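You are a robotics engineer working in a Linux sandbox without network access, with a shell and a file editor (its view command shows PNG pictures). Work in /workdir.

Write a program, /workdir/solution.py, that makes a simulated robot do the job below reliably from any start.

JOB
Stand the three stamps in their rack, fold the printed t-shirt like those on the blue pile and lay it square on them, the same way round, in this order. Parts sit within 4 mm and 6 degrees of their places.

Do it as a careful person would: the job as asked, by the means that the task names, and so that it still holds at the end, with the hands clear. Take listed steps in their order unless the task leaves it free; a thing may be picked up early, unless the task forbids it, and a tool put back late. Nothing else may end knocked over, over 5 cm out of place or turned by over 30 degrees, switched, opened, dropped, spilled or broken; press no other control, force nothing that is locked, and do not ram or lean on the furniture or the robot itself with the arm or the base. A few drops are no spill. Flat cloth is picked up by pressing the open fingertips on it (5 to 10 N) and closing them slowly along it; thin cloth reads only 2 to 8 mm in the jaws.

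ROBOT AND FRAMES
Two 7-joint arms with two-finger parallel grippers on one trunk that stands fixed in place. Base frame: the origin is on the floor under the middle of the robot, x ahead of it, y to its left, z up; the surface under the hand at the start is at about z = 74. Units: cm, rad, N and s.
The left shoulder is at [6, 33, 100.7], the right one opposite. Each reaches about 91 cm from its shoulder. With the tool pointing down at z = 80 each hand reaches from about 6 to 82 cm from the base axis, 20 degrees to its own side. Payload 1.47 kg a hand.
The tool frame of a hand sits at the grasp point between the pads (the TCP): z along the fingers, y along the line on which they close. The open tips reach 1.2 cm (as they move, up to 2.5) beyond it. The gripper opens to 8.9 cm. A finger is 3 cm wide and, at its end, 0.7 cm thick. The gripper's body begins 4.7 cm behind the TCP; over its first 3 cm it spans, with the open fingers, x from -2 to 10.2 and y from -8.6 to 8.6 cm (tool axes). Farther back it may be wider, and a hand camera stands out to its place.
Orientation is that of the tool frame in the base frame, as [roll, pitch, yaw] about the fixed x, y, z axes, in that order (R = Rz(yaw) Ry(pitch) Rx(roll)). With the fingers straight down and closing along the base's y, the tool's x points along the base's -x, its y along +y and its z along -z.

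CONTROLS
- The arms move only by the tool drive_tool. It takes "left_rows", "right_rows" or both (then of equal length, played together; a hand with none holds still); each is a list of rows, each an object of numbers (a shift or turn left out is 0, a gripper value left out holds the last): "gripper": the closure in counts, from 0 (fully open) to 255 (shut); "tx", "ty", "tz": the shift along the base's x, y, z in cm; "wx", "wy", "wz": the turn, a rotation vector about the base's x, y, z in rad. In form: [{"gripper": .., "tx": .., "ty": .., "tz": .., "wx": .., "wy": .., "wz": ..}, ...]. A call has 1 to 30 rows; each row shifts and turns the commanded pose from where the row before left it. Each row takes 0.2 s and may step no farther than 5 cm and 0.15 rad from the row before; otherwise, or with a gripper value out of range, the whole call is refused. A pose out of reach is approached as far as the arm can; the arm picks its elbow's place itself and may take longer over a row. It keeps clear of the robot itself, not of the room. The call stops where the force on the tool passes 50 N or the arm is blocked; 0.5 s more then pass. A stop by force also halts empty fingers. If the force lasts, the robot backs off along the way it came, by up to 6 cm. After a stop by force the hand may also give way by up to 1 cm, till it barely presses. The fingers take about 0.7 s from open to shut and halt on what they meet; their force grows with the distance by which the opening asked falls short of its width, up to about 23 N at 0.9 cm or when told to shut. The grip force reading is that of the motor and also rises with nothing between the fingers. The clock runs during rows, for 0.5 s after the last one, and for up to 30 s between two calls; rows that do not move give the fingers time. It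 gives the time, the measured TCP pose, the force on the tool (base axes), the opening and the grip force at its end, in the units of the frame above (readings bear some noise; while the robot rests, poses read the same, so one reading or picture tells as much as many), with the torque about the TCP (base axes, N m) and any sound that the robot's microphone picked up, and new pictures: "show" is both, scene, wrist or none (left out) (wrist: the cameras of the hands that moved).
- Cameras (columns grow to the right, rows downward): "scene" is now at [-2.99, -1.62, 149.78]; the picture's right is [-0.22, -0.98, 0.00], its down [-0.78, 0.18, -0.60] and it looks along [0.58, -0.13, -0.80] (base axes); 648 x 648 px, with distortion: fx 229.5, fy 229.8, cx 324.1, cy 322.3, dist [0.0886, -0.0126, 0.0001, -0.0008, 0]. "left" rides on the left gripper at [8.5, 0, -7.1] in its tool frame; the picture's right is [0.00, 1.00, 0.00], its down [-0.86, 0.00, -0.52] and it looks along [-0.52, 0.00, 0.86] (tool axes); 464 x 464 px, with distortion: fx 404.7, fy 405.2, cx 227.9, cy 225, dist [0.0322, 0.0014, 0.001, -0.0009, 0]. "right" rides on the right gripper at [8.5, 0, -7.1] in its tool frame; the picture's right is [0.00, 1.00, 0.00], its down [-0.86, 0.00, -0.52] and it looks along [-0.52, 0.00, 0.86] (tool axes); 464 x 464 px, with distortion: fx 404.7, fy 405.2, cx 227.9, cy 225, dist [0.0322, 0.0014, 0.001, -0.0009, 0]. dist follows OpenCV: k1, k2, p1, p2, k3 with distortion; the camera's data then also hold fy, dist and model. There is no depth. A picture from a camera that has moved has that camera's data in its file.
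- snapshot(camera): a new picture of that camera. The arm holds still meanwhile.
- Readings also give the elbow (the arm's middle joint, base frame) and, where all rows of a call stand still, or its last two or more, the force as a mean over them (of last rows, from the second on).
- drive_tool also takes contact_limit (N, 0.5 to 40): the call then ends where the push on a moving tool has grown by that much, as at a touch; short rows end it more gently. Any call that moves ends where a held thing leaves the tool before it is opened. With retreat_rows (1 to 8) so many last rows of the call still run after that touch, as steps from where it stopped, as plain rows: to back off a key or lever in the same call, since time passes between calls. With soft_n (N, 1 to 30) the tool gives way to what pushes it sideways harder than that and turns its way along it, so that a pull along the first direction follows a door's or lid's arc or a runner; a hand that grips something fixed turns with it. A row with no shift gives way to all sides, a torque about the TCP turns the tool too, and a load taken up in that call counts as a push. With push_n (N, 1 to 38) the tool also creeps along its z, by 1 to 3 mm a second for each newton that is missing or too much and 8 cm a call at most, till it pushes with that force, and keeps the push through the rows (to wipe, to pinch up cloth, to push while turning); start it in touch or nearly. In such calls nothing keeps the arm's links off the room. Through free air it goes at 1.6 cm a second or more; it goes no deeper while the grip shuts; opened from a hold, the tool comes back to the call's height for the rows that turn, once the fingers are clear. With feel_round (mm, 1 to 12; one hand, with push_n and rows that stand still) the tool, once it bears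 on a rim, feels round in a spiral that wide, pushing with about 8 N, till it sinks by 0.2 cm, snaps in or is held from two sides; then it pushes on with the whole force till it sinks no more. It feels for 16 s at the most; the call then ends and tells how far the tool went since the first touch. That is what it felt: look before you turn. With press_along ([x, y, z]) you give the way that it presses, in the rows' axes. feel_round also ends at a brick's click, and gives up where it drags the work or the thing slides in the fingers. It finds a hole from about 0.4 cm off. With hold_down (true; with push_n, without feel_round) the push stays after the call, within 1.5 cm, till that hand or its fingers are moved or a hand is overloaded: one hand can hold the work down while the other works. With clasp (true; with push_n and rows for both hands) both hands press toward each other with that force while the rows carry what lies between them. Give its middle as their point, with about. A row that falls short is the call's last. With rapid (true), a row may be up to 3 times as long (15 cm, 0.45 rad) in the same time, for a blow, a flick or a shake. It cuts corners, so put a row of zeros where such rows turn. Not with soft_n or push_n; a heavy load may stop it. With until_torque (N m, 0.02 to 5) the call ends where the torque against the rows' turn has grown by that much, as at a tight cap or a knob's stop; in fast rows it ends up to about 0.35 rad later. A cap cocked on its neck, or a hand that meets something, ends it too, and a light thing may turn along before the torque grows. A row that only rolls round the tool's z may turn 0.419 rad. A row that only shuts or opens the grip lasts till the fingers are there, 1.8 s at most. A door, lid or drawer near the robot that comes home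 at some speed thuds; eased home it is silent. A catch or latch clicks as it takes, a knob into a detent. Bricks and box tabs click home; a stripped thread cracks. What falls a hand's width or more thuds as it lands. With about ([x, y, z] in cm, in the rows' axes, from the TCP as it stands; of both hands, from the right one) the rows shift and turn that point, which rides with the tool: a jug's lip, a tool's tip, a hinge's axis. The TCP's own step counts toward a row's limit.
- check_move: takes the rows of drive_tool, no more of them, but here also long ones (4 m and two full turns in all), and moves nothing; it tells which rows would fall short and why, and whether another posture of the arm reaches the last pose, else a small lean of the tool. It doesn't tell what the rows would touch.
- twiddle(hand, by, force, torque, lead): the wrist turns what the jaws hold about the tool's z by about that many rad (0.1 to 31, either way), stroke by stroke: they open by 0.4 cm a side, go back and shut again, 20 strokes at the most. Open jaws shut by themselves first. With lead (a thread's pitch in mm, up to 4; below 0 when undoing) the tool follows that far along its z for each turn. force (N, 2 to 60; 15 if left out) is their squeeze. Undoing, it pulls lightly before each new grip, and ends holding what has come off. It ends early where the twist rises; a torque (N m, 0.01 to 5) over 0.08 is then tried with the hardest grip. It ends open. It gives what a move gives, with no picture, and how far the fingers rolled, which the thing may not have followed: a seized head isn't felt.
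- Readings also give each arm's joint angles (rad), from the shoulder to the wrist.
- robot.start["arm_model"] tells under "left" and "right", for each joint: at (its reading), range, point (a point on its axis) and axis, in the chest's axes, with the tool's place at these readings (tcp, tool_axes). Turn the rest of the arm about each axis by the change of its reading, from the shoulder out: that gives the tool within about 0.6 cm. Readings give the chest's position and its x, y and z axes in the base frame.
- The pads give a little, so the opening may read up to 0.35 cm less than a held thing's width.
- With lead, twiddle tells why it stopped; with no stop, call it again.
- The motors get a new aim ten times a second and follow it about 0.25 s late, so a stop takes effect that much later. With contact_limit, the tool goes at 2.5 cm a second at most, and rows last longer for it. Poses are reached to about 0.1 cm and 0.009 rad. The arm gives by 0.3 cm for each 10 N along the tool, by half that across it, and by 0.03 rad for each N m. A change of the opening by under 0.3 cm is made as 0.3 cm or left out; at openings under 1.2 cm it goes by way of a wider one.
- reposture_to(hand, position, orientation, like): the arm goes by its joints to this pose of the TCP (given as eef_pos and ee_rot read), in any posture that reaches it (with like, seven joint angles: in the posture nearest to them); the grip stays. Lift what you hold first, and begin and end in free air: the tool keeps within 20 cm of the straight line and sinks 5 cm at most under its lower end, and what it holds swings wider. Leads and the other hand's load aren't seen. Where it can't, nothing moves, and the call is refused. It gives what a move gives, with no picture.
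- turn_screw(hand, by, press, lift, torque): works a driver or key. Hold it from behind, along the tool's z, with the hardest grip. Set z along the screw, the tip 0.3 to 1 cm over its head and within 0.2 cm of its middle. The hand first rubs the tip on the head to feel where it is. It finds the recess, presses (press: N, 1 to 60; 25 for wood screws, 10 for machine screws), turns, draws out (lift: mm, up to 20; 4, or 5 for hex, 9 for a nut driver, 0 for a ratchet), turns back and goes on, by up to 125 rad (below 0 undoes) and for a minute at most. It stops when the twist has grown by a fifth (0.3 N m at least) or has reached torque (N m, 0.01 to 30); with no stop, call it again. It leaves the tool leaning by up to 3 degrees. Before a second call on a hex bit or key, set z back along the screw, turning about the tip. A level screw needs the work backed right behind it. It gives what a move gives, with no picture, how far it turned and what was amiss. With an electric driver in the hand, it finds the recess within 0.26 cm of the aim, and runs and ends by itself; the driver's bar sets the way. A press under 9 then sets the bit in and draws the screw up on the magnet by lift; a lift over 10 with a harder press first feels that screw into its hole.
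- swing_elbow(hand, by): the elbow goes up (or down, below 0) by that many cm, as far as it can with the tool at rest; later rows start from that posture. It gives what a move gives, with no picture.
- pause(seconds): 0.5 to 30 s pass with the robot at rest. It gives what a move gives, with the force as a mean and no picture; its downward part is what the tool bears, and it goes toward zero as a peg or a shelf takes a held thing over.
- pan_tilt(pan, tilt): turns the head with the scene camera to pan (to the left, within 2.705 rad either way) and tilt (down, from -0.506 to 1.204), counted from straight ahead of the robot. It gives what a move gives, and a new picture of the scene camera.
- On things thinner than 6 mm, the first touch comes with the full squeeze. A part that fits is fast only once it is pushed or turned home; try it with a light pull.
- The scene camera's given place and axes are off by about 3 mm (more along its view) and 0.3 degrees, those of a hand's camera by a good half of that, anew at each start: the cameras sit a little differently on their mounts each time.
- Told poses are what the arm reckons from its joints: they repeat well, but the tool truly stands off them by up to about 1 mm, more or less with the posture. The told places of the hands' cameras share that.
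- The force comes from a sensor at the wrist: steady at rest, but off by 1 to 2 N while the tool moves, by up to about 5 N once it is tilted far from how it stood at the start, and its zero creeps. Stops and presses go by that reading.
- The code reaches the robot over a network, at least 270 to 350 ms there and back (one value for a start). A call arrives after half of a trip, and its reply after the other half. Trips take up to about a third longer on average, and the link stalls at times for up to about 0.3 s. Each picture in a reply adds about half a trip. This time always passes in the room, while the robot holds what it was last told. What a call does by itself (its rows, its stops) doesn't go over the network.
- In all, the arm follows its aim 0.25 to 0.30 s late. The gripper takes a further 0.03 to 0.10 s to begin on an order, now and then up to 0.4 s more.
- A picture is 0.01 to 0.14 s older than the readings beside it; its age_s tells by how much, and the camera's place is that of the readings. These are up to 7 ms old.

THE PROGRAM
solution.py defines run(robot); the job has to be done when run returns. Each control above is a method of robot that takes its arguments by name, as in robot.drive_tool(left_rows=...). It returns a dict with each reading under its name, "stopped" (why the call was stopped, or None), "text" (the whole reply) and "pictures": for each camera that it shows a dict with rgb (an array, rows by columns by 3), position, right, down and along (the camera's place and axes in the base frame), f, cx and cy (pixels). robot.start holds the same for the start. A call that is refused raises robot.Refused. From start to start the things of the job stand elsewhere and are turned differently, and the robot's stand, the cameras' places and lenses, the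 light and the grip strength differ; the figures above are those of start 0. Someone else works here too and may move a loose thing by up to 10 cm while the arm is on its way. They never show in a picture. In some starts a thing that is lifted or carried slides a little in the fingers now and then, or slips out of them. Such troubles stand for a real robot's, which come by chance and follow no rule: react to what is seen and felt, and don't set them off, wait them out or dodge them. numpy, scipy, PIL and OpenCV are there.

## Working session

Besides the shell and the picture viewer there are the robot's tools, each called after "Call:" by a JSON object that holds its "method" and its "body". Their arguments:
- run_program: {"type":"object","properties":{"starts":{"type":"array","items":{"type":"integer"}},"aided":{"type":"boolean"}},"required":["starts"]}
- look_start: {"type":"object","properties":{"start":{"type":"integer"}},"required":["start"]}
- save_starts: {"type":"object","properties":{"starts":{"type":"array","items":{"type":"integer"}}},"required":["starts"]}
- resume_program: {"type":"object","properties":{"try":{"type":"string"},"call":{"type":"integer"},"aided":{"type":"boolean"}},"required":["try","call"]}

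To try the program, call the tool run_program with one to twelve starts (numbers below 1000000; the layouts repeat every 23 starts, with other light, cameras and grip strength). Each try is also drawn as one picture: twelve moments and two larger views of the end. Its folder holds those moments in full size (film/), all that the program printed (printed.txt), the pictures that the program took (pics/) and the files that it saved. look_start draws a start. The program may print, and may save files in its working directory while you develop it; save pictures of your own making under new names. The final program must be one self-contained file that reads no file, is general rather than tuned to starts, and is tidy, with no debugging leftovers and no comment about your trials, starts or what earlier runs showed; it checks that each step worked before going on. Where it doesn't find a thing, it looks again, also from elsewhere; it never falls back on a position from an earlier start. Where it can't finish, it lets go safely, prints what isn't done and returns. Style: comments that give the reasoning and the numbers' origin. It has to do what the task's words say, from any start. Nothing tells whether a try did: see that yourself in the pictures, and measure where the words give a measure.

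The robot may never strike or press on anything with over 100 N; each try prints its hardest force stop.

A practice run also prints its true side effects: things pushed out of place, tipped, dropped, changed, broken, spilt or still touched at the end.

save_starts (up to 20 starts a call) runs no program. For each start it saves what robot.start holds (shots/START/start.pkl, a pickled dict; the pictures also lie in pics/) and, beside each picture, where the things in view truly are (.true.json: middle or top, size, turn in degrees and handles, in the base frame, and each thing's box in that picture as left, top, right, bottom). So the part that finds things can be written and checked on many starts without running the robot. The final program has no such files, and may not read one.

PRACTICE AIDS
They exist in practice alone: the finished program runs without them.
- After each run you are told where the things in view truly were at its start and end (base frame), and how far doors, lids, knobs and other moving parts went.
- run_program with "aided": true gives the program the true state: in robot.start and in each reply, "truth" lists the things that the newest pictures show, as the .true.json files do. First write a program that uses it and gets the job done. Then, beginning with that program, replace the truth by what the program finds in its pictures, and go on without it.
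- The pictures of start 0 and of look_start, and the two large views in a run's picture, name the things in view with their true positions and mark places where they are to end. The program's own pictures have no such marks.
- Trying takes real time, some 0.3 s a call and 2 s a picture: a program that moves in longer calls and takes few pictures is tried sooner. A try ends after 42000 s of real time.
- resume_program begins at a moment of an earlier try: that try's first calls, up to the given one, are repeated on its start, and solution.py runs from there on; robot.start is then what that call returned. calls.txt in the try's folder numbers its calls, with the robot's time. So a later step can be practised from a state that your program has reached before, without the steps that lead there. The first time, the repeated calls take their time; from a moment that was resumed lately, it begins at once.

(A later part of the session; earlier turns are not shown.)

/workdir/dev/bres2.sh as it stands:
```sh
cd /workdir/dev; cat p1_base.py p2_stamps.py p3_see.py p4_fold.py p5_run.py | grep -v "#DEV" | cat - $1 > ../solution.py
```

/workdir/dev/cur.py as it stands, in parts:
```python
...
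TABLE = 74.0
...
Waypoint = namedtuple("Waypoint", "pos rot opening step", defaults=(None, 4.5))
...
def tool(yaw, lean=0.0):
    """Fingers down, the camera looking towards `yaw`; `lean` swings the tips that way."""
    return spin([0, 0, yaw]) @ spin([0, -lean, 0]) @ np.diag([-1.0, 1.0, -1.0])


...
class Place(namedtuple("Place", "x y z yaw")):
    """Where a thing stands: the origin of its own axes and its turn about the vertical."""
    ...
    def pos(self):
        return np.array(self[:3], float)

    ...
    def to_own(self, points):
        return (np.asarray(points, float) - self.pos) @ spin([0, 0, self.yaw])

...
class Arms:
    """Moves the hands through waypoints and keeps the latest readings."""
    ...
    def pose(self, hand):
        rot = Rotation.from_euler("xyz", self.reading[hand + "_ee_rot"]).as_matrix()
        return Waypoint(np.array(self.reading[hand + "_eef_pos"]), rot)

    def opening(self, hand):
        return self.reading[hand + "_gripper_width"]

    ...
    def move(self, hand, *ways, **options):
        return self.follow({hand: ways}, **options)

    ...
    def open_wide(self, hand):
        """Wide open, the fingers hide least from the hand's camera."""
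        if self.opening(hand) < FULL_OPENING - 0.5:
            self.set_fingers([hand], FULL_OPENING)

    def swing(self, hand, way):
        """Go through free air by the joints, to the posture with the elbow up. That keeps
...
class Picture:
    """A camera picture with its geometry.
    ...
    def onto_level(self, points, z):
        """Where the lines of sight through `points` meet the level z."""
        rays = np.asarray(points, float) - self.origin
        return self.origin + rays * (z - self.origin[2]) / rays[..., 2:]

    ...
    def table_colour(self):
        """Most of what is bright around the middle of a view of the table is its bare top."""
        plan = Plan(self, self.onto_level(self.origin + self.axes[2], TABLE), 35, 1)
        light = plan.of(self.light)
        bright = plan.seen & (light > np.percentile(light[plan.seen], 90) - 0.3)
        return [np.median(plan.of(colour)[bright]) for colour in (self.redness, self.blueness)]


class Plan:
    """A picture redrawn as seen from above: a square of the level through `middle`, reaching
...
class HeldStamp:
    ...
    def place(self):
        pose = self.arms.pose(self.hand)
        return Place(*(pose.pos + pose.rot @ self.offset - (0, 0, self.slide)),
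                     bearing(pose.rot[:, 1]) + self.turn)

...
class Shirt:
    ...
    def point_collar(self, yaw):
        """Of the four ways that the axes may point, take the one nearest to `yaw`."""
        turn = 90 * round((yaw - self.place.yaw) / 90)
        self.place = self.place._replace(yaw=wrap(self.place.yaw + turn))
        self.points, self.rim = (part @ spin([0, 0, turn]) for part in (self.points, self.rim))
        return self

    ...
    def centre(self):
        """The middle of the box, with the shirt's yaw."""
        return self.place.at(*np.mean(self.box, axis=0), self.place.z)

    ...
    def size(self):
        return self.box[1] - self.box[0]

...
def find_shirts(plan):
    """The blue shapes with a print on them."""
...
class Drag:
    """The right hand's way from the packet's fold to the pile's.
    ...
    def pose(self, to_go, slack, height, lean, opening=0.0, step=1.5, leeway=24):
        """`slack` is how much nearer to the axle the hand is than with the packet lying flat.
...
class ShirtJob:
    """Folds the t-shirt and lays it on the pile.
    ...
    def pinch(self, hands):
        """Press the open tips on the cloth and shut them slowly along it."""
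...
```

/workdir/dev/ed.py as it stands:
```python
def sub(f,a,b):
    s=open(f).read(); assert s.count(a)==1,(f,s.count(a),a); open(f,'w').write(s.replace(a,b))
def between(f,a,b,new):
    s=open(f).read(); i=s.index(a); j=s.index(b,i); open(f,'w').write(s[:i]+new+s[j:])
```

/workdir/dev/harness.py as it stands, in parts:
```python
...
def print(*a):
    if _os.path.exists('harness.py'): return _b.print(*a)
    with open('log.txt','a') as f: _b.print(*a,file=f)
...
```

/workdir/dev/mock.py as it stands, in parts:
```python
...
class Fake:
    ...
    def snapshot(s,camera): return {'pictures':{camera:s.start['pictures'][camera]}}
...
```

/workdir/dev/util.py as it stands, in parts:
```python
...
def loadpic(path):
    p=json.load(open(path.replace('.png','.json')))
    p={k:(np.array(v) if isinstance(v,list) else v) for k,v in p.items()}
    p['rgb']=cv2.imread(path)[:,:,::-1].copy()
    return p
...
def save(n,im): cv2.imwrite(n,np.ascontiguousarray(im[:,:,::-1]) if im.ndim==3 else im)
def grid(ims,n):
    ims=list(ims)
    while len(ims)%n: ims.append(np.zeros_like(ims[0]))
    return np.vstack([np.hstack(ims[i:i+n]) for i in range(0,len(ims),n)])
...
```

View /workdir/dev/a.png

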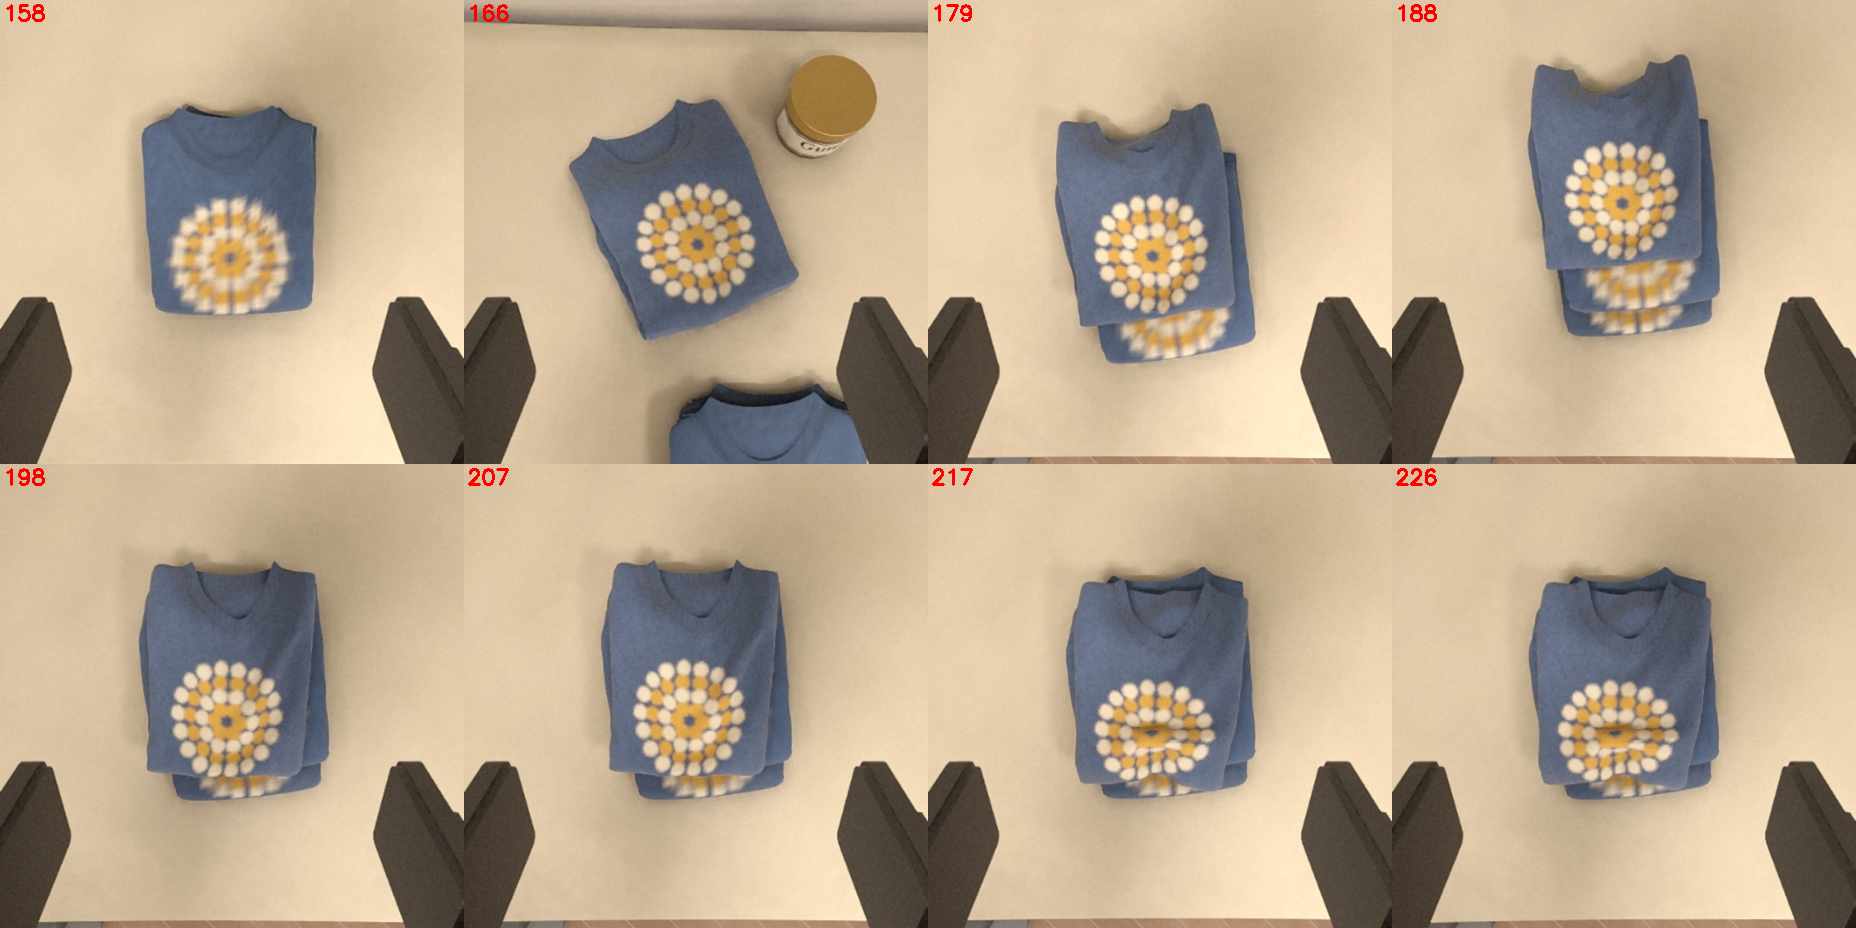

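```bash
cd /workdir/dev && ls -t *.py | head -50 | tr '\n' ' '; grep -l "drag_onto_pile\|Drag(" *.py | grep -v "^solution\|^p4\|^cur" | tr '\n' ' '; python rid.py 081
```

```text
solution_v081.py cur.py only_stamps.py p2_stamps.py edge3.py edge2.py p2_v078.py edge.py rid.py solution_v078.py r183c.py p4_fold.py p3_see.py r183b.py e20.py r183.py sh4.py hem2.py hemstat.py stages.py solution_v071.py p1_base.py tp.py solution_v070.py sl6.py p2_v066.py sl5.py sl4.py sl3.py sl2.py sl.py skew.py solution_v066.py r152.py seq2.py r155.py ed.py chk2b.py chk3.py chk2.py chk1.py sp.py cast.py d155.py d156.py d154.py solution_v058.py p4_v057.py rid2.py seq.py r155.py skew.py 217  | w11.7 ahead 0.3 0.3 print [0.1 0.6] back 0.5  | w12.6 ahead 0.3 0.3 print [0.1 0.1] back 0.3
219  | w11.6 ahead -0.4 -0.2 print [-0.2  0.1] back 0.5  | w12.3 ahead -0.4 -0.2 print [-0.2 -0.1] back 0.6
220  | w12.0 ahead 0.4 0.4 print [-0.9  0.7] back -0.3  | w12.6 ahead 0.4 0.4 print [-0.9  0.2] back -0.3
221  | w11.7 ahead -0.5 -0.5 print [-0.8 -0.4] back 0.4  | w12.3 ahead -0.5 -0.5 print [-0.8 -0.5] back 0.5
222  | w12.0 ahead 0.7 1.2 print [-1.2 -0.1] back 0.2  | w12.5 ahead 0.7 1.2 print [-1.2 -0.1] back 0.1
223  | w12.2 ahead 0.9 0.9 print [-1.2 -0.3] back -0.7  | w12.3 ahead 1.0 1.0 print [-1.2 -0.4] back -0.8
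224  | w11.6 ahead 0.4 0.6 print [-1.1 -0.8] back -0.1  | w12.4 ahead 0.5 0.8 print [-1.3 -1.1] back -0.2
225  | w11.9 ahead -0.5 -0.5 print [-0.  -1.4] back 0.7  | w12.4 ahead -0.6 -0.5 print [-0.  -1.5] back 0.8
226  | w11.7 ahead 0.3 0.3 print [-0.5 -0.4] back 0.1  | w12.4 ahead 0.3 0.3 print [-0.9 -0.6] back -0.1
227  | w11.4 ahead -0.1 0.2 print [-0.5 -1.1] back 0.4  | w12.0 ahead -0.2 0.0 print [-0.3 -0.7] back 0.3
228  | w11.9 ahead 0.4 0.4 print [-1.1  0. ] back -0.0  | w12.5 ahead 0.5 0.5 print [-1.2 -0.4] back -0.0
```

View /workdir/dev/a.png

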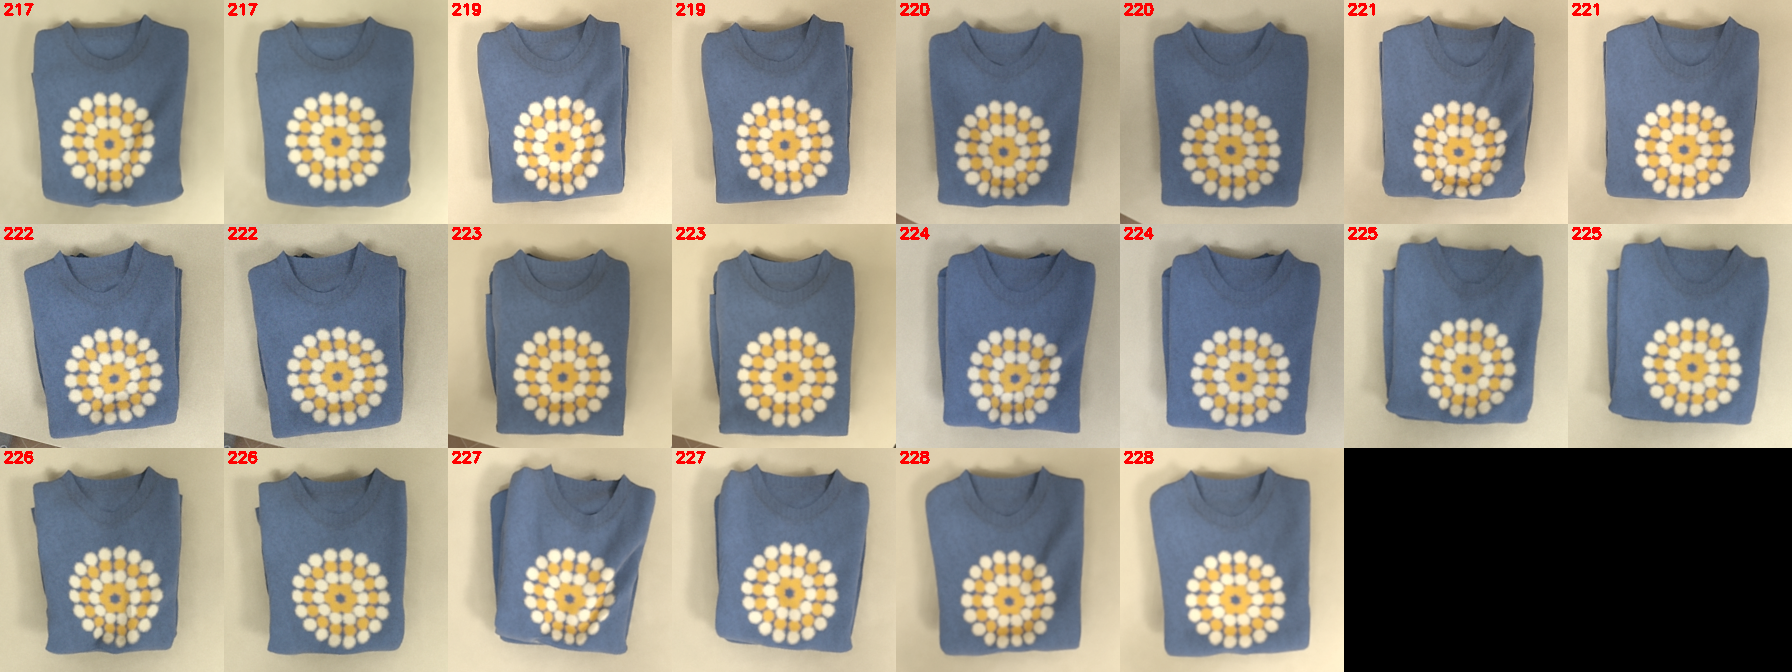

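```bash
cd /workdir/dev && cat r155.py; cat r183c.py; cat util.py; ls ../runs/081_start229/pics | grep png | tail -75 | tr '\n' ' '; ls ../runs/081_start229/film
```

```text
def run(robot):
    arms=Arms(robot); job=ShirtJob(arms,None,None); job.pile=Place(56.6,-46.8,78.1,11.2); job.check_unmoved=lambda:None
    def say(w): print(w,np.round(job.pile.to_own(job.shirt.place.pos),1),job.outline.min(0).round(1),job.outline.max(0).round(1),[(t['centre'],t.get('yaw')) for t in robot.snapshot(camera='right').get('truth',[]) if 'shirt' in t['name']])
    job.measure_on_pile(); say('before')
    print(job.push_pile_back()); say('pushed')
    class Sh: centre=job.shirt.place.at(-PRINT_OFFSET,0,PILE_TOP+1.2); size=(2*FOLDED[0],)
    drag=Drag(Sh.centre,2*FOLDED[0],job.pile)
    job.come_down_on({'right':drag.grip()}); print(job.pinch(['right']),arms.opening('right'),arms.move('right',*drag.path()),arms.opening('right'))
    arms.move('right',*drag.release()); job.measure_on_pile(); say('dragged')
    job.smooth_out(); job.square_up(); say('end'); job.check_result()


def run(robot):
    arms = Arms(robot); job = ShirtJob(arms, None, None); job.check_unmoved = lambda: None
    def say(w):
        job.shirt = job.measure(job.shirt.place if job.shirt else PLACE)
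        t = [t for t in robot.snapshot(camera="right")["truth"] if "printed" in t["name"]][0]
        print(w, [np.round(job.shirt.span(1, x), 1).tolist() for x in (-26, -23, -20, -15)], np.round(job.shirt.place.to_own(t["own_corners"][:2]), 1).tolist())
    P = {h: arms.pose(h) for h in HANDS}
    T = {h: P[h].pos + tip_length(0) * P[h].rot[:, 2] for h in HANDS}
    yaw = bearing(T["right"] - T["left"]); side = 1
    inward, top, end = -15, 16, 0.5
    def ways(out, up, step=2.4, opening=0.0):
        return {h: tips_at(Place(*T[h][:2], CLOTH, yaw).to_base((0, side * out, up)), P[h].rot, opening, step) for h in HANDS}
    cs = [(-0.5, 2, 1), (-3, 7), (-8, top - 3), (inward + 1, top), (inward, top), (inward + 2, top - 1), (end - 10, 10), (end - 6.5, 4.3), (end - 3, 2.3, 1.5), (end, 1.2, 1.2), (end, 1.2, 1, 2.2), (end + 1.5, 2, 1, 2.2), (end + 1.5, 5, 2.4, 2.2)]
    arms.follow({h: [ways(*c)[h] for c in cs] for h in HANDS}); arms.rise(HANDS, 16)
    global PLACE
    PLACE = Place(58, -22, TABLE + 1, -59)
    say("before")
    job.table = survey_table(arms); job.rack = Place(62.2, 27, 74, 106); job.measure_pile(Place(57, -58.6, PILE_TOP, 0)); del job.check_unmoved
    job.run(); arms.withdraw()
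import numpy as np, cv2, pickle, json, glob
def load(s): return pickle.load(open(f'/workdir/shots/{s}/start.pkl','rb'))
def truth(s):
    T={}
    out=[]
    for c in ['scene','left','right']:
        for t in json.load(open(f'/workdir/shots/{s}/pics/000_{c}.true.json'))['things']:
            k=(t['name'],tuple(t['centre']))
            if k not in T: T[k]=t
    return list(T.values())
def loadpic(path):
    p=json.load(open(path.replace('.png','.json')))
    p={k:(np.array(v) if isinstance(v,list) else v) for k,v in p.items()}
    p['rgb']=cv2.imread(path)[:,:,::-1].copy()
    return p
def project(p,P):
    P=np.asarray(P,float)-p['position']
    z=P@p['along']; x=P@p['right']/z; y=P@p['down']/z
    k1,k2,p1,p2,k3=p['dist']; r2=x*x+y*y
    g=1+k1*r2+k2*r2*r2+k3*r2**3
    xd=x*g+2*p1*x*y+p2*(r2+2*x*x); yd=y*g+p1*(r2+2*y*y)+2*p2*x*y
    uv=np.stack([p['f']*xd+p['cx'],p['fy']*yd+p['cy']],-1)
    uv[(z<=0)|(r2>4)]=-1000
    return uv
def ortho(p,x0,x1,y0,y1,z,s):
    xs=x1-(np.arange(int((x1-x0)*s))+.5)/s; ys=y1-(np.arange(int((y1-y0)*s))+.5)/s
    X,Y=np.meshgrid(xs,ys,indexing='ij')
    uv=project(p,np.stack([X,Y,np.full_like(X,z)],-1)).astype(np.float32)
    return cv2.remap(p['rgb'],uv[...,0],uv[...,1],cv2.INTER_CUBIC)
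def save(n,im): cv2.imwrite(n,np.ascontiguousarray(im[:,:,::-1]) if im.ndim==3 else im)
def grid(ims,n):
    ims=list(ims)
    while len(ims)%n: ims.append(np.zeros_like(ims[0]))
    return np.vstack([np.hstack(ims[i:i+n]) for i in range(0,len(ims),n)])
def runpics(run):
    """[(call no, camera, pic dict, state, truth)]"""
    R=glob.glob(f'/workdir/runs/{run}')[0]
    log=pickle.load(open(R+'/log.pkl','rb')); out=[]
    fs={c:[f for f in sorted(glob.glob(R+f'/pics/*_{c}.png')) if '/000_' not in f] for c in ('left','right','scene')}
    for n,c,pos,st,tr in log: out.append((n,c,fs[c].pop(0),st,tr))
    return R,out
000_left.png 000_right.png 000_scene.png 004_scene.png 005_scene.png 007_left.png 010_scene.png 012_left.png 015_left.png 016_left.png 018_left.png 019_left.png 021_left.png 027_left.png 029_scene.png 031_left.png 034_left.png 035_left.png 037_left.png 038_left.png 040_left.png 046_left.png 048_scene.png 050_left.png 053_left.png 054_left.png 056_left.png 058_left.png 060_left.png 066_left.png 068_scene.png 070_right.png 072_right.png 079_scene.png 086_right.png 092_scene.png 102_right.png 107_scene.png 116_right.png 122_scene.png 129_right.png 134_scene.png 142_right.png 148_scene.png 156_right.png 158_right.png 161_scene.png 166_right.png 170_scene.png 179_right.png 182_scene.png 188_right.png 191_scene.png 198_right.png 201_scene.png 207_right.png 210_scene.png 217_right.png 220_scene.png 226_right.png 00_0s.png
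01_21s.png
02_49s.png
03_88s.png
04_114s.png
05_152s.png
06_196s.png
07_275s.png
08_335s.png
09_425s.png
10_481s.png
11_539s.png
```

```bash
cd /workdir/dev && cat rid.py; python - <<'E'
from util import *
import cur as S
R='../runs/081_start229/pics/'
tc=S.Picture(loadpic(R+'070_right.png')).table_colour()
for f,z in (('158',78.1),('166',76),('179',79.6),('188',79.6),('198',79.6)):
    p=S.Picture(loadpic(R+f+'_right.png'),tc)
    aim=p.onto_level(p.origin+p.axes[2],z)
    for s in S.find_shirts(S.Plan(p,aim,42,6)):
        s.point_collar(0); print(f,np.round(s.centre,2),s.size.round(2),np.round(s.place,2))
E
```

```text
import sys; sys.path.insert(0,'/workdir/dev')
from util import *
import cur as S
def shirt(f,tc,z):
    p=loadpic(f); P=S.Picture(p,tc); P.clear[280:,:75]=0; P.clear[280:,-85:]=0
    aim=p['position']+(z-p['position'][2])/p['along'][2]*p['along']
    return P,p,min(S.find_shirts(S.Plan(P,aim,42,6)),key=lambda s:np.linalg.norm(s.place.pos-aim)).point_collar(0)
ims=[]
for D in sorted(sum([glob.glob(f'../runs/{r}_start*') for r in sys.argv[1:]],[])):
    if 'lies on' not in open(D+'/printed.txt').read(): continue
    tc=S.Picture(loadpic(sorted(glob.glob(D+'/pics/*_right.png'))[1])).table_colour()
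    fs=sorted(glob.glob(D+'/pics/*_right.png'))
    pile=shirt(fs[1],tc,S.PILE_TOP)[2].centre
    # pictures taken from the same place as the last one
    last=loadpic(fs[-1])['position']; on=[f for f in fs[-4:] if np.linalg.norm(loadpic(f)['position']-last)<.3]
    out=D[-3:]
    for f in (on[0],on[-1]):
        P,p,sh=shirt(f,tc,S.PILE_TOP+1.5)
        w=[np.ptp(sh.place._replace(yaw=pile.yaw+a).to_own(sh.dots)[:,1]) for a in (20,0,-22,-35,-50)]
        hull=cv2.contourArea(cv2.convexHull(sh.dots[:,:2].astype(np.float32)))
        o=pile.to_own(sh.place.to_base(sh.rim)); out+=f'  | w{sh.print_width(pile.yaw-22):.1f} ahead {-o[np.abs(o[:,1])<3,0].min()-11.45:.1f} {-o[:,0].min()-11.45:.1f} print {np.round(pile.to_own(sh.place.pos)[:2]+(3.8,0),1)} back {o[:,0].max()-11.45:.1f}'
        g=np.arange(-14,14,.125); pts=pile._replace(z=S.PILE_TOP+1.5).to_base(np.stack([*np.meshgrid(-g,-g,indexing='ij'),np.zeros((len(g),len(g)))],-1))
        uv=P.project(pts).astype(np.float32); im=cv2.remap(p['rgb'],uv[...,0],uv[...,1],cv2.INTER_CUBIC)
        im=(255*(im/255)**.7).astype(np.uint8); cv2.putText(im,D[-3:],(3,14),0,.5,(255,0,0),2); ims.append(im)
    print(out)
save('a.png',grid(ims,8))
158 [ 61.1  -58.44  78.1    1.25] [21.42 17.89] [ 56.13 -58.39  78.1    1.25]
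166 [ 89.96 -50.23  76.    23.25] [22.98 18.32] [ 86.92 -51.69  76.    23.25]
179 [ 58.47 -58.11  79.6    7.75] [25.4  19.03] [ 56.14 -58.06  79.6    7.75]
188 [ 62.65 -58.94  79.6    7.25] [28.47 18.65] [ 61.79 -58.61  79.6    7.25]
198 [ 60.49 -58.91  79.6    3.75] [24.37 18.91] [ 55.72 -58.34  79.6    3.75]
```

View /workdir/runs/081_start229/film/09_425s.png

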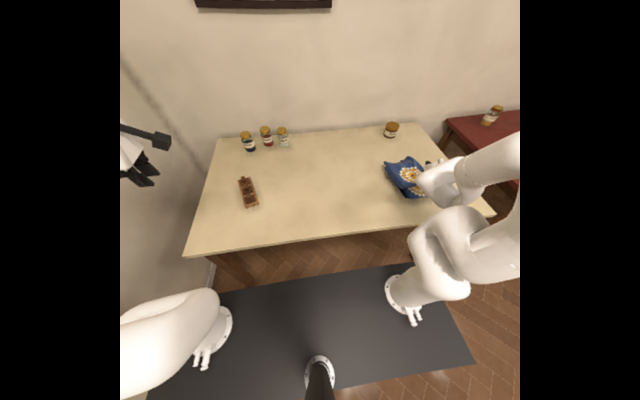

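```bash
cd /workdir/dev && cat > piles.py <<'E'
import sys
from util import *
import cur as S
def shirt(f,tc,z):
    p=loadpic(f); P=S.Picture(p,tc); P.clear[280:,:75]=0; P.clear[280:,-85:]=0
    aim=p['position']+(z-p['position'][2])/p['along'][2]*p['along']
    return min(S.find_shirts(S.Plan(P,aim,42,6)),key=lambda s:np.linalg.norm(s.place.pos-aim)).point_collar(0)
rows=[]
for D in sorted(sum([glob.glob(f'../runs/{r}_start*') for r in sys.argv[1:]],[])):
    fs=sorted(glob.glob(D+'/pics/*_right.png'))
    if len(fs)<3: continue
    tc=S.Picture(loadpic(fs[1])).table_colour(); s=shirt(fs[1],tc,S.PILE_TOP); n=int(D.split('start')[1])
    rows.append((n%23,n,*s.size.round(1).tolist(),round(float(s.centre.to_own(s.place.pos)[0]),1)))
print(sorted(rows))
E
python piles.py 078 079 081
cat > r229.py <<'E'


def run(robot):
    arms=Arms(robot); job=ShirtJob(arms,None,None); job.pile=Place(61.1,-58.44,78.1,1.25)
    def say(w): print(w,np.round(arms.reading['right_wrist_force'],1),[(t['centre'],t.get('yaw')) for t in robot.snapshot(camera='left').get('truth',[]) if 'blue' in t['name']])
    drag=Drag(Place(89.96,-50.23,TABLE+1.2,23.25),22.98,job.pile)
    print(arms.swing('left',Waypoint(np.array([70,-14,84.]),tool(-90,45))))
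    say('start')
    path=drag.path()
    for k in range(0,len(path),2):
        arms.move('right',*path[k:k+2]); say(k)
E
sh bres2.sh r229.py
```

```text
[(0, 207, 21.4, 18.3, -5.0), (1, 208, 21.5, 18.2, -5.0), (2, 209, 21.6, 18.1, -5.0), (4, 211, 21.4, 18.1, -5.0), (5, 212, 21.5, 18.1, -5.0), (6, 213, 21.4, 18.0, -5.0), (7, 214, 21.4, 18.2, -5.0), (8, 215, 21.4, 18.0, -5.0), (9, 216, 21.5, 18.3, -5.0), (10, 194, 21.3, 18.0, -5.0), (10, 217, 21.3, 18.1, -4.9), (11, 195, 21.6, 18.2, -5.0), (11, 218, 21.5, 18.2, -5.0), (12, 196, 21.4, 18.0, -5.0), (12, 219, 21.3, 18.1, -5.0), (13, 197, 21.3, 18.3, -4.9), (13, 220, 21.3, 18.3, -4.9), (14, 198, 21.5, 18.3, -5.0), (14, 221, 21.6, 18.2, -5.0), (15, 199, 21.6, 18.2, -5.0), (15, 222, 21.5, 18.2, -5.0), (16, 200, 21.5, 18.3, -4.9), (16, 223, 21.4, 18.2, -5.0), (17, 201, 21.5, 18.2, -5.0), (17, 224, 21.5, 18.2, -5.0), (18, 202, 21.2, 17.9, -4.9), (18, 225, 21.5, 18.1, -5.0), (19, 203, 21.3, 18.1, -5.0), (19, 226, 21.5, 18.2, -5.0), (20, 204, 21.5, 18.0, -5.0), (20, 227, 21.5, 18.1, -5.1), (21, 205, 21.6, 18.3, -5.0), (21, 228, 21.3, 18.0, -4.9), (22, 206, 21.2, 17.9, -5.0), (22, 229, 21.3, 18.0, -5.0)]
```

Call:
{"method": "resume_program", "body": {"try": "081_start229", "call": 139, "aided": true}}

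```text
start 229: the program ran to its end; ended at 428 s after 18 calls; force stops 0; side effects: none; picture: runs/082_start229/film.png
truly, at the start (base frame, cm): stamp rack middle [62.8, 26.8, 75.0], turned -74.0 degrees; carved stamp middle [60.0, 6.9, 76.3], turned 127.0 degrees; carved stamp middle [51.1, 5.1, 76.3], turned -57.0 degrees; carved stamp middle [41.7, 3.8, 76.3], turned 88.0 degrees; printed t-shirt middle [60.1, -20.0, 74.2], its own corners (two of the hem, then the upper outer ends) [[37.0, -3.3, 74.2], [37.0, -36.6, 74.2], [71.6, -45.2, 74.3], [71.6, 5.2, 74.3]], the middle of its top edge [80.4, -20.0, 74.2], 100% lying open
truly, at the end (base frame, cm): stamp rack middle [62.4, 26.8, 75.0], turned -74.0 degrees; carved stamp middle [68.4, 28.6, 77.3], turned 106.0 degrees; carved stamp middle [62.5, 26.9, 77.3], turned -74.0 degrees; carved stamp middle [56.5, 25.1, 77.3], turned 106.0 degrees; printed t-shirt middle [88.6, -51.0, 75.4], its own corners (two of the hem, then the upper outer ends) [[92.4, -47.1, 75.6], [96.4, -50.5, 74.6], [92.0, -45.6, 75.9], [94.7, -53.7, 75.5]], the middle of its top edge [99.2, -45.9, 74.2], 28% lying open; folded blue t-shirt middle [61.1, -58.6, 77.1], turned -89.0 degrees; folded blue t-shirt middle [62.2, -59.3, 75.0], turned -91.0 degrees; lid middle [102.5, 17.0, 84.4], turned -90.0 degrees
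True
start [-0.3 -0.2  0. ] [([62.2, -59.3, 75.0], -91.0), ([61.1, -58.6, 77.1], -89.0)]
0 [ 0.  -0.1  0. ] [([61.1, -58.6, 77.1], -89.0), ([62.2, -59.3, 75.0], -91.0)]
2 [-0.5 -0.1 -0.1] [([61.1, -58.6, 77.1], -89.0), ([62.2, -59.3, 75.0], -91.0)]
4 [-0.2 -0.1  0.1] [([61.1, -58.6, 77.1], -89.0), ([62.2, -59.3, 75.0], -91.0)]
6 [-0.4  0.1 -0.1] [([61.1, -58.6, 77.1], -89.0), ([62.2, -59.3, 75.0], -91.0)]
8 [ 0.  -0.1  0.1] [([61.1, -58.6, 77.1], -89.0), ([62.2, -59.3, 75.0], -91.0)]
10 [-0.1  0.   0.2] [([61.1, -58.6, 77.1], -89.0), ([62.2, -59.3, 75.0], -91.0)]
12 [-0.2  0.2  0.3] [([61.1, -58.6, 77.1], -89.0), ([62.2, -59.3, 75.0], -91.0)]
14 [-0.1  0.2  0.4] [([61.1, -58.6, 77.1], -89.0), ([62.2, -59.3, 75.0], -91.0)]
```

```bash
cd /workdir/dev && python - <<'E'
from ed import *
sub('r229.py',"    say('start')\n","    say('start'); print(job.pinch(['right']),arms.opening('right'),drag.sideways); say('pinched')\n")
E
sh bres2.sh r229.py
```

```text
(no output)
```

Call:
{"method": "resume_program", "body": {"try": "081_start229", "call": 139, "aided": true}}

```text
start 229: the program ran to its end; ended at 437 s after 20 calls; force stops 0; side effects: ts shirt is still touched; picture: runs/083_start229/film.png
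truly, at the start (base frame, cm): stamp rack middle [62.8, 26.8, 75.0], turned -74.0 degrees; carved stamp middle [60.0, 6.9, 76.3], turned 127.0 degrees; carved stamp middle [51.1, 5.1, 76.3], turned -57.0 degrees; carved stamp middle [41.7, 3.8, 76.3], turned 88.0 degrees; printed t-shirt middle [60.1, -20.0, 74.2], its own corners (two of the hem, then the upper outer ends) [[37.0, -3.3, 74.2], [37.0, -36.6, 74.2], [71.6, -45.2, 74.3], [71.6, 5.2, 74.3]], the middle of its top edge [80.4, -20.0, 74.2], 100% lying open
truly, at the end (base frame, cm): stamp rack middle [62.4, 26.8, 75.0], turned -74.0 degrees; carved stamp middle [68.4, 28.6, 77.3], turned 106.0 degrees; carved stamp middle [62.5, 26.9, 77.3], turned -74.0 degrees; carved stamp middle [56.5, 25.1, 77.3], turned 106.0 degrees; printed t-shirt middle [60.1, -58.0, 79.6], its own corners (two of the hem, then the upper outer ends) [[65.3, -55.6, 79.5], [68.6, -59.6, 79.1], [64.9, -54.1, 79.7], [64.5, -62.7, 79.4]], the middle of its top edge [71.5, -56.9, 78.3], 25% lying open; folded blue t-shirt middle [61.1, -58.6, 77.1], turned -89.0 degrees; folded blue t-shirt middle [62.2, -59.3, 75.0], turned -91.0 degrees; lid middle [102.5, 17.0, 84.4], turned -90.0 degrees
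True
start [-0.1 -0.3 -0.1] [([62.2, -59.3, 75.0], -91.0), ([61.1, -58.6, 77.1], -89.0)]
True 0.71 18
pinched [1.4 0.2 7.3] [([62.2, -59.3, 75.0], -91.0), ([61.1, -58.6, 77.1], -89.0)]
0 [-0.1 -0.1 -0.1] [([61.1, -58.6, 77.1], -89.0), ([62.2, -59.3, 75.0], -91.0)]
2 [-0.2  0.1 -0.1] [([61.1, -58.6, 77.1], -89.0), ([62.2, -59.3, 75.0], -91.0)]
4 [-0.2  0.1 -0.4] [([61.1, -58.6, 77.1], -89.0), ([62.2, -59.3, 75.0], -91.0)]
6 [ 0.1  0.1 -0.1] [([61.1, -58.6, 77.1], -89.0), ([62.2, -59.3, 75.0], -91.0)]
8 [ 0.3  0.4 -0.3] [([61.1, -58.6, 77.1], -89.0), ([62.2, -59.3, 75.0], -91.0)]
10 [ 0.   0.4 -0.1] [([61.1, -58.6, 77.1], -89.0), ([62.2, -59.3, 75.0], -91.0)]
12 [ 0.   0.1 -0.4] [([61.1, -58.6, 77.1], -89.0), ([62.2, -59.3, 75.0], -91.0)]
14 [-0.2 -0.1  0.2] [([61.1, -58.6, 77.1], -89.0), ([62.2, -59.3, 75.0], -91.0)]
```

```bash
cd /workdir/dev && cat sh4.py; python sh4.py left 400 083
```

```text
from util import *
import sys,os
from PIL import Image
ims=[]
for R in sys.argv[3:]:
  for f in sorted(glob.glob(glob.glob(f'../runs/{R}*')[0]+f'/pics/*_{sys.argv[1]}.png')):
        if '/000_' in f: continue
        n=int(sys.argv[2]); im=np.array(Image.open(f).convert('RGB').resize((n,n))); im=(255*(im/255)**.6).astype(np.uint8).copy()
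        cv2.putText(im,R[:3]+' '+os.path.basename(f)[:3],(3,14),0,.5,(255,0,0),1); ims.append(im)
save('a.png',grid(ims,min(len(ims),1800//n)))
```

View /workdir/dev/a.png

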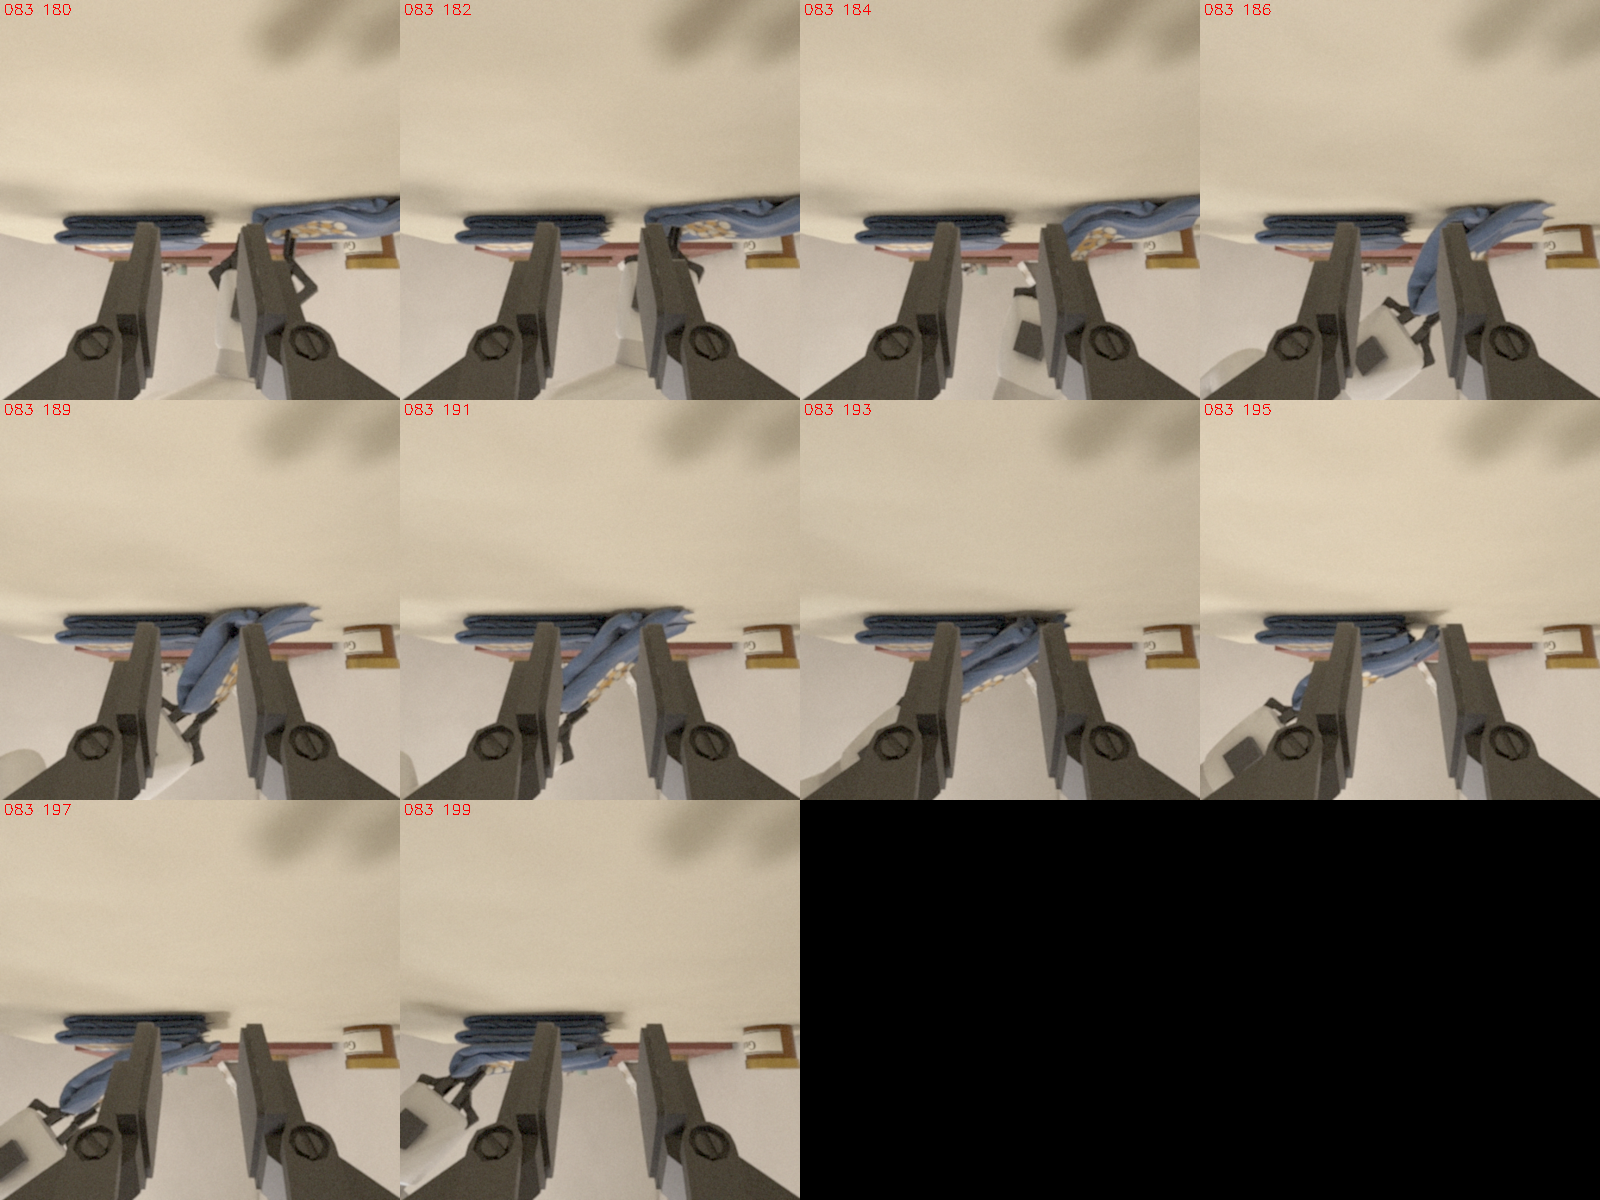

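```bash
cd /workdir/dev && cat > r229b.py <<'E'


def run(robot):
    arms=Arms(robot); job=ShirtJob(arms,None,None); job.pile=Place(61.1,-58.44,78.1,1.25)
    def tr(r): return [(t['centre'],t.get('yaw')) for t in r.get('truth',[]) if 'blue' in t['name']]
    drag=Drag(Place(89.96,-50.23,TABLE+1.2,23.25),22.98,job.pile)
    print(tr(robot.start),arms.opening('right'),arms.pose('right').pos)
    print(arms.move('right',*drag.path()),arms.opening('right'))
    arms.open_wide('left'); arms.swing('left',Waypoint(np.array([70,-14,84.]),tool(-90,45)))
    print(tr(robot.snapshot(camera='left')))
E
sh bres2.sh r229b.py
```

```text
(no output)
```

Call:
{"method": "resume_program", "body": {"try": "081_start229", "call": 140, "aided": true}}

```text
start 229: the program ran to its end; ended at 430 s after 5 calls; force stops 0; side effects: ts shirt is still touched; picture: runs/084_start229/film.png
truly, at the start (base frame, cm): stamp rack middle [62.8, 26.8, 75.0], turned -74.0 degrees; carved stamp middle [60.0, 6.9, 76.3], turned 127.0 degrees; carved stamp middle [51.1, 5.1, 76.3], turned -57.0 degrees; carved stamp middle [41.7, 3.8, 76.3], turned 88.0 degrees; printed t-shirt middle [60.1, -20.0, 74.2], its own corners (two of the hem, then the upper outer ends) [[37.0, -3.3, 74.2], [37.0, -36.6, 74.2], [71.6, -45.2, 74.3], [71.6, 5.2, 74.3]], the middle of its top edge [80.4, -20.0, 74.2], 100% lying open
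truly, at the end (base frame, cm): stamp rack middle [62.4, 26.8, 75.0], turned -74.0 degrees; carved stamp middle [68.4, 28.6, 77.3], turned 106.0 degrees; carved stamp middle [62.5, 26.9, 77.3], turned -74.0 degrees; carved stamp middle [56.5, 25.1, 77.3], turned 106.0 degrees; printed t-shirt middle [60.0, -58.0, 79.5], its own corners (two of the hem, then the upper outer ends) [[65.1, -55.5, 79.5], [68.6, -59.4, 79.1], [64.7, -54.0, 79.8], [64.3, -62.6, 79.5]], the middle of its top edge [71.2, -56.7, 78.3], 25% lying open; folded blue t-shirt middle [60.9, -58.6, 77.1], turned -88.0 degrees; folded blue t-shirt middle [62.2, -59.3, 75.0], turned -91.0 degrees; lid middle [102.5, 17.0, 84.4], turned -90.0 degrees
[([62.2, -59.3, 75.0], -91.0), ([61.1, -58.6, 77.1], -89.0)] 0.71 [ 80.31 -53.67  77.18]
True 0.65
[([60.9, -58.6, 77.1], -88.0), ([62.2, -59.3, 75.0], -91.0)]
```

```bash
cd /workdir/dev && cat > r229c.py <<'E'


def run(robot):
    arms=Arms(robot); job=ShirtJob(arms,None,None); job.pile=Place(61.1,-58.44,78.1,1.25)
    def tr(r): return [(t['centre'],t.get('yaw')) for t in r.get('truth',[]) if 'shirt' in t['name']]
    drag=Drag(Place(89.96,-50.23,TABLE+1.2,23.25),22.98,job.pile)
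    print(tr(robot.start),arms.opening('right'),arms.pose('right').pos,[w.pos.round(1).tolist() for w in drag.path()[-4:]])
    arms.open_wide('left'); arms.swing('left',Waypoint(np.array([70,-14,84.]),tool(-90,45)))
    print(tr(robot.snapshot(camera='left')))
E
sh bres2.sh r229c.py
```

```text
(no output)
```

Call:
{"method": "resume_program", "body": {"try": "081_start229", "call": 141, "aided": true}}

```text
start 229: the program ran to its end; ended at 427 s after 3 calls; force stops 0; side effects: ts shirt is still touched; picture: runs/085_start229/film.png
truly, at the start (base frame, cm): stamp rack middle [62.8, 26.8, 75.0], turned -74.0 degrees; carved stamp middle [60.0, 6.9, 76.3], turned 127.0 degrees; carved stamp middle [51.1, 5.1, 76.3], turned -57.0 degrees; carved stamp middle [41.7, 3.8, 76.3], turned 88.0 degrees; printed t-shirt middle [60.1, -20.0, 74.2], its own corners (two of the hem, then the upper outer ends) [[37.0, -3.3, 74.2], [37.0, -36.6, 74.2], [71.6, -45.2, 74.3], [71.6, 5.2, 74.3]], the middle of its top edge [80.4, -20.0, 74.2], 100% lying open
truly, at the end (base frame, cm): stamp rack middle [62.4, 26.8, 75.0], turned -74.0 degrees; carved stamp middle [68.4, 28.6, 77.3], turned 106.0 degrees; carved stamp middle [62.5, 26.9, 77.3], turned -74.0 degrees; carved stamp middle [56.5, 25.1, 77.3], turned 106.0 degrees; printed t-shirt middle [64.8, -58.0, 80.8], its own corners (two of the hem, then the upper outer ends) [[69.4, -55.0, 78.9], [72.0, -59.0, 75.8], [69.1, -53.6, 79.3], [69.0, -62.1, 79.0]], the middle of its top edge [73.0, -56.2, 74.3], 22% lying open; folded blue t-shirt middle [57.0, -59.4, 77.1], turned -86.0 degrees; folded blue t-shirt middle [59.6, -59.7, 75.0], turned -88.0 degrees; lid middle [102.5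, 17.0, 84.4], turned -90.0 degrees
[([64.8, -58.0, 80.8], None), ([57.0, -59.4, 77.1], -86.0), ([59.6, -59.7, 75.0], -88.0)] 0.65 [ 55.88 -58.79  86.6 ] [[55.1, -58.5, 87.3], [52.8, -57.8, 87.3], [51.4, -57.9, 84.7], [50.7, -57.9, 82.1]]
[([64.8, -58.0, 80.8], None), ([57.0, -59.4, 77.1], -86.0), ([59.6, -59.7, 75.0], -88.0)]
```

```bash
cd /workdir/dev && python - <<'E'
from util import *
from PIL import Image
f=sorted(glob.glob('../runs/085_start229/pics/*_left.png'))[-1]
ims=[]
for f in [f,'../runs/083_start229/pics/193_left.png','../runs/083_start229/pics/195_left.png']:
    im=np.array(Image.open(f).convert('RGB').rotate(180).crop((84,90,444,240)).resize((1440,600),Image.BICUBIC)); ims.append((255*(im/255)**.55).astype(np.uint8))
save('a.png',grid(ims[:2],1))
E
```

```text
(no output)
```

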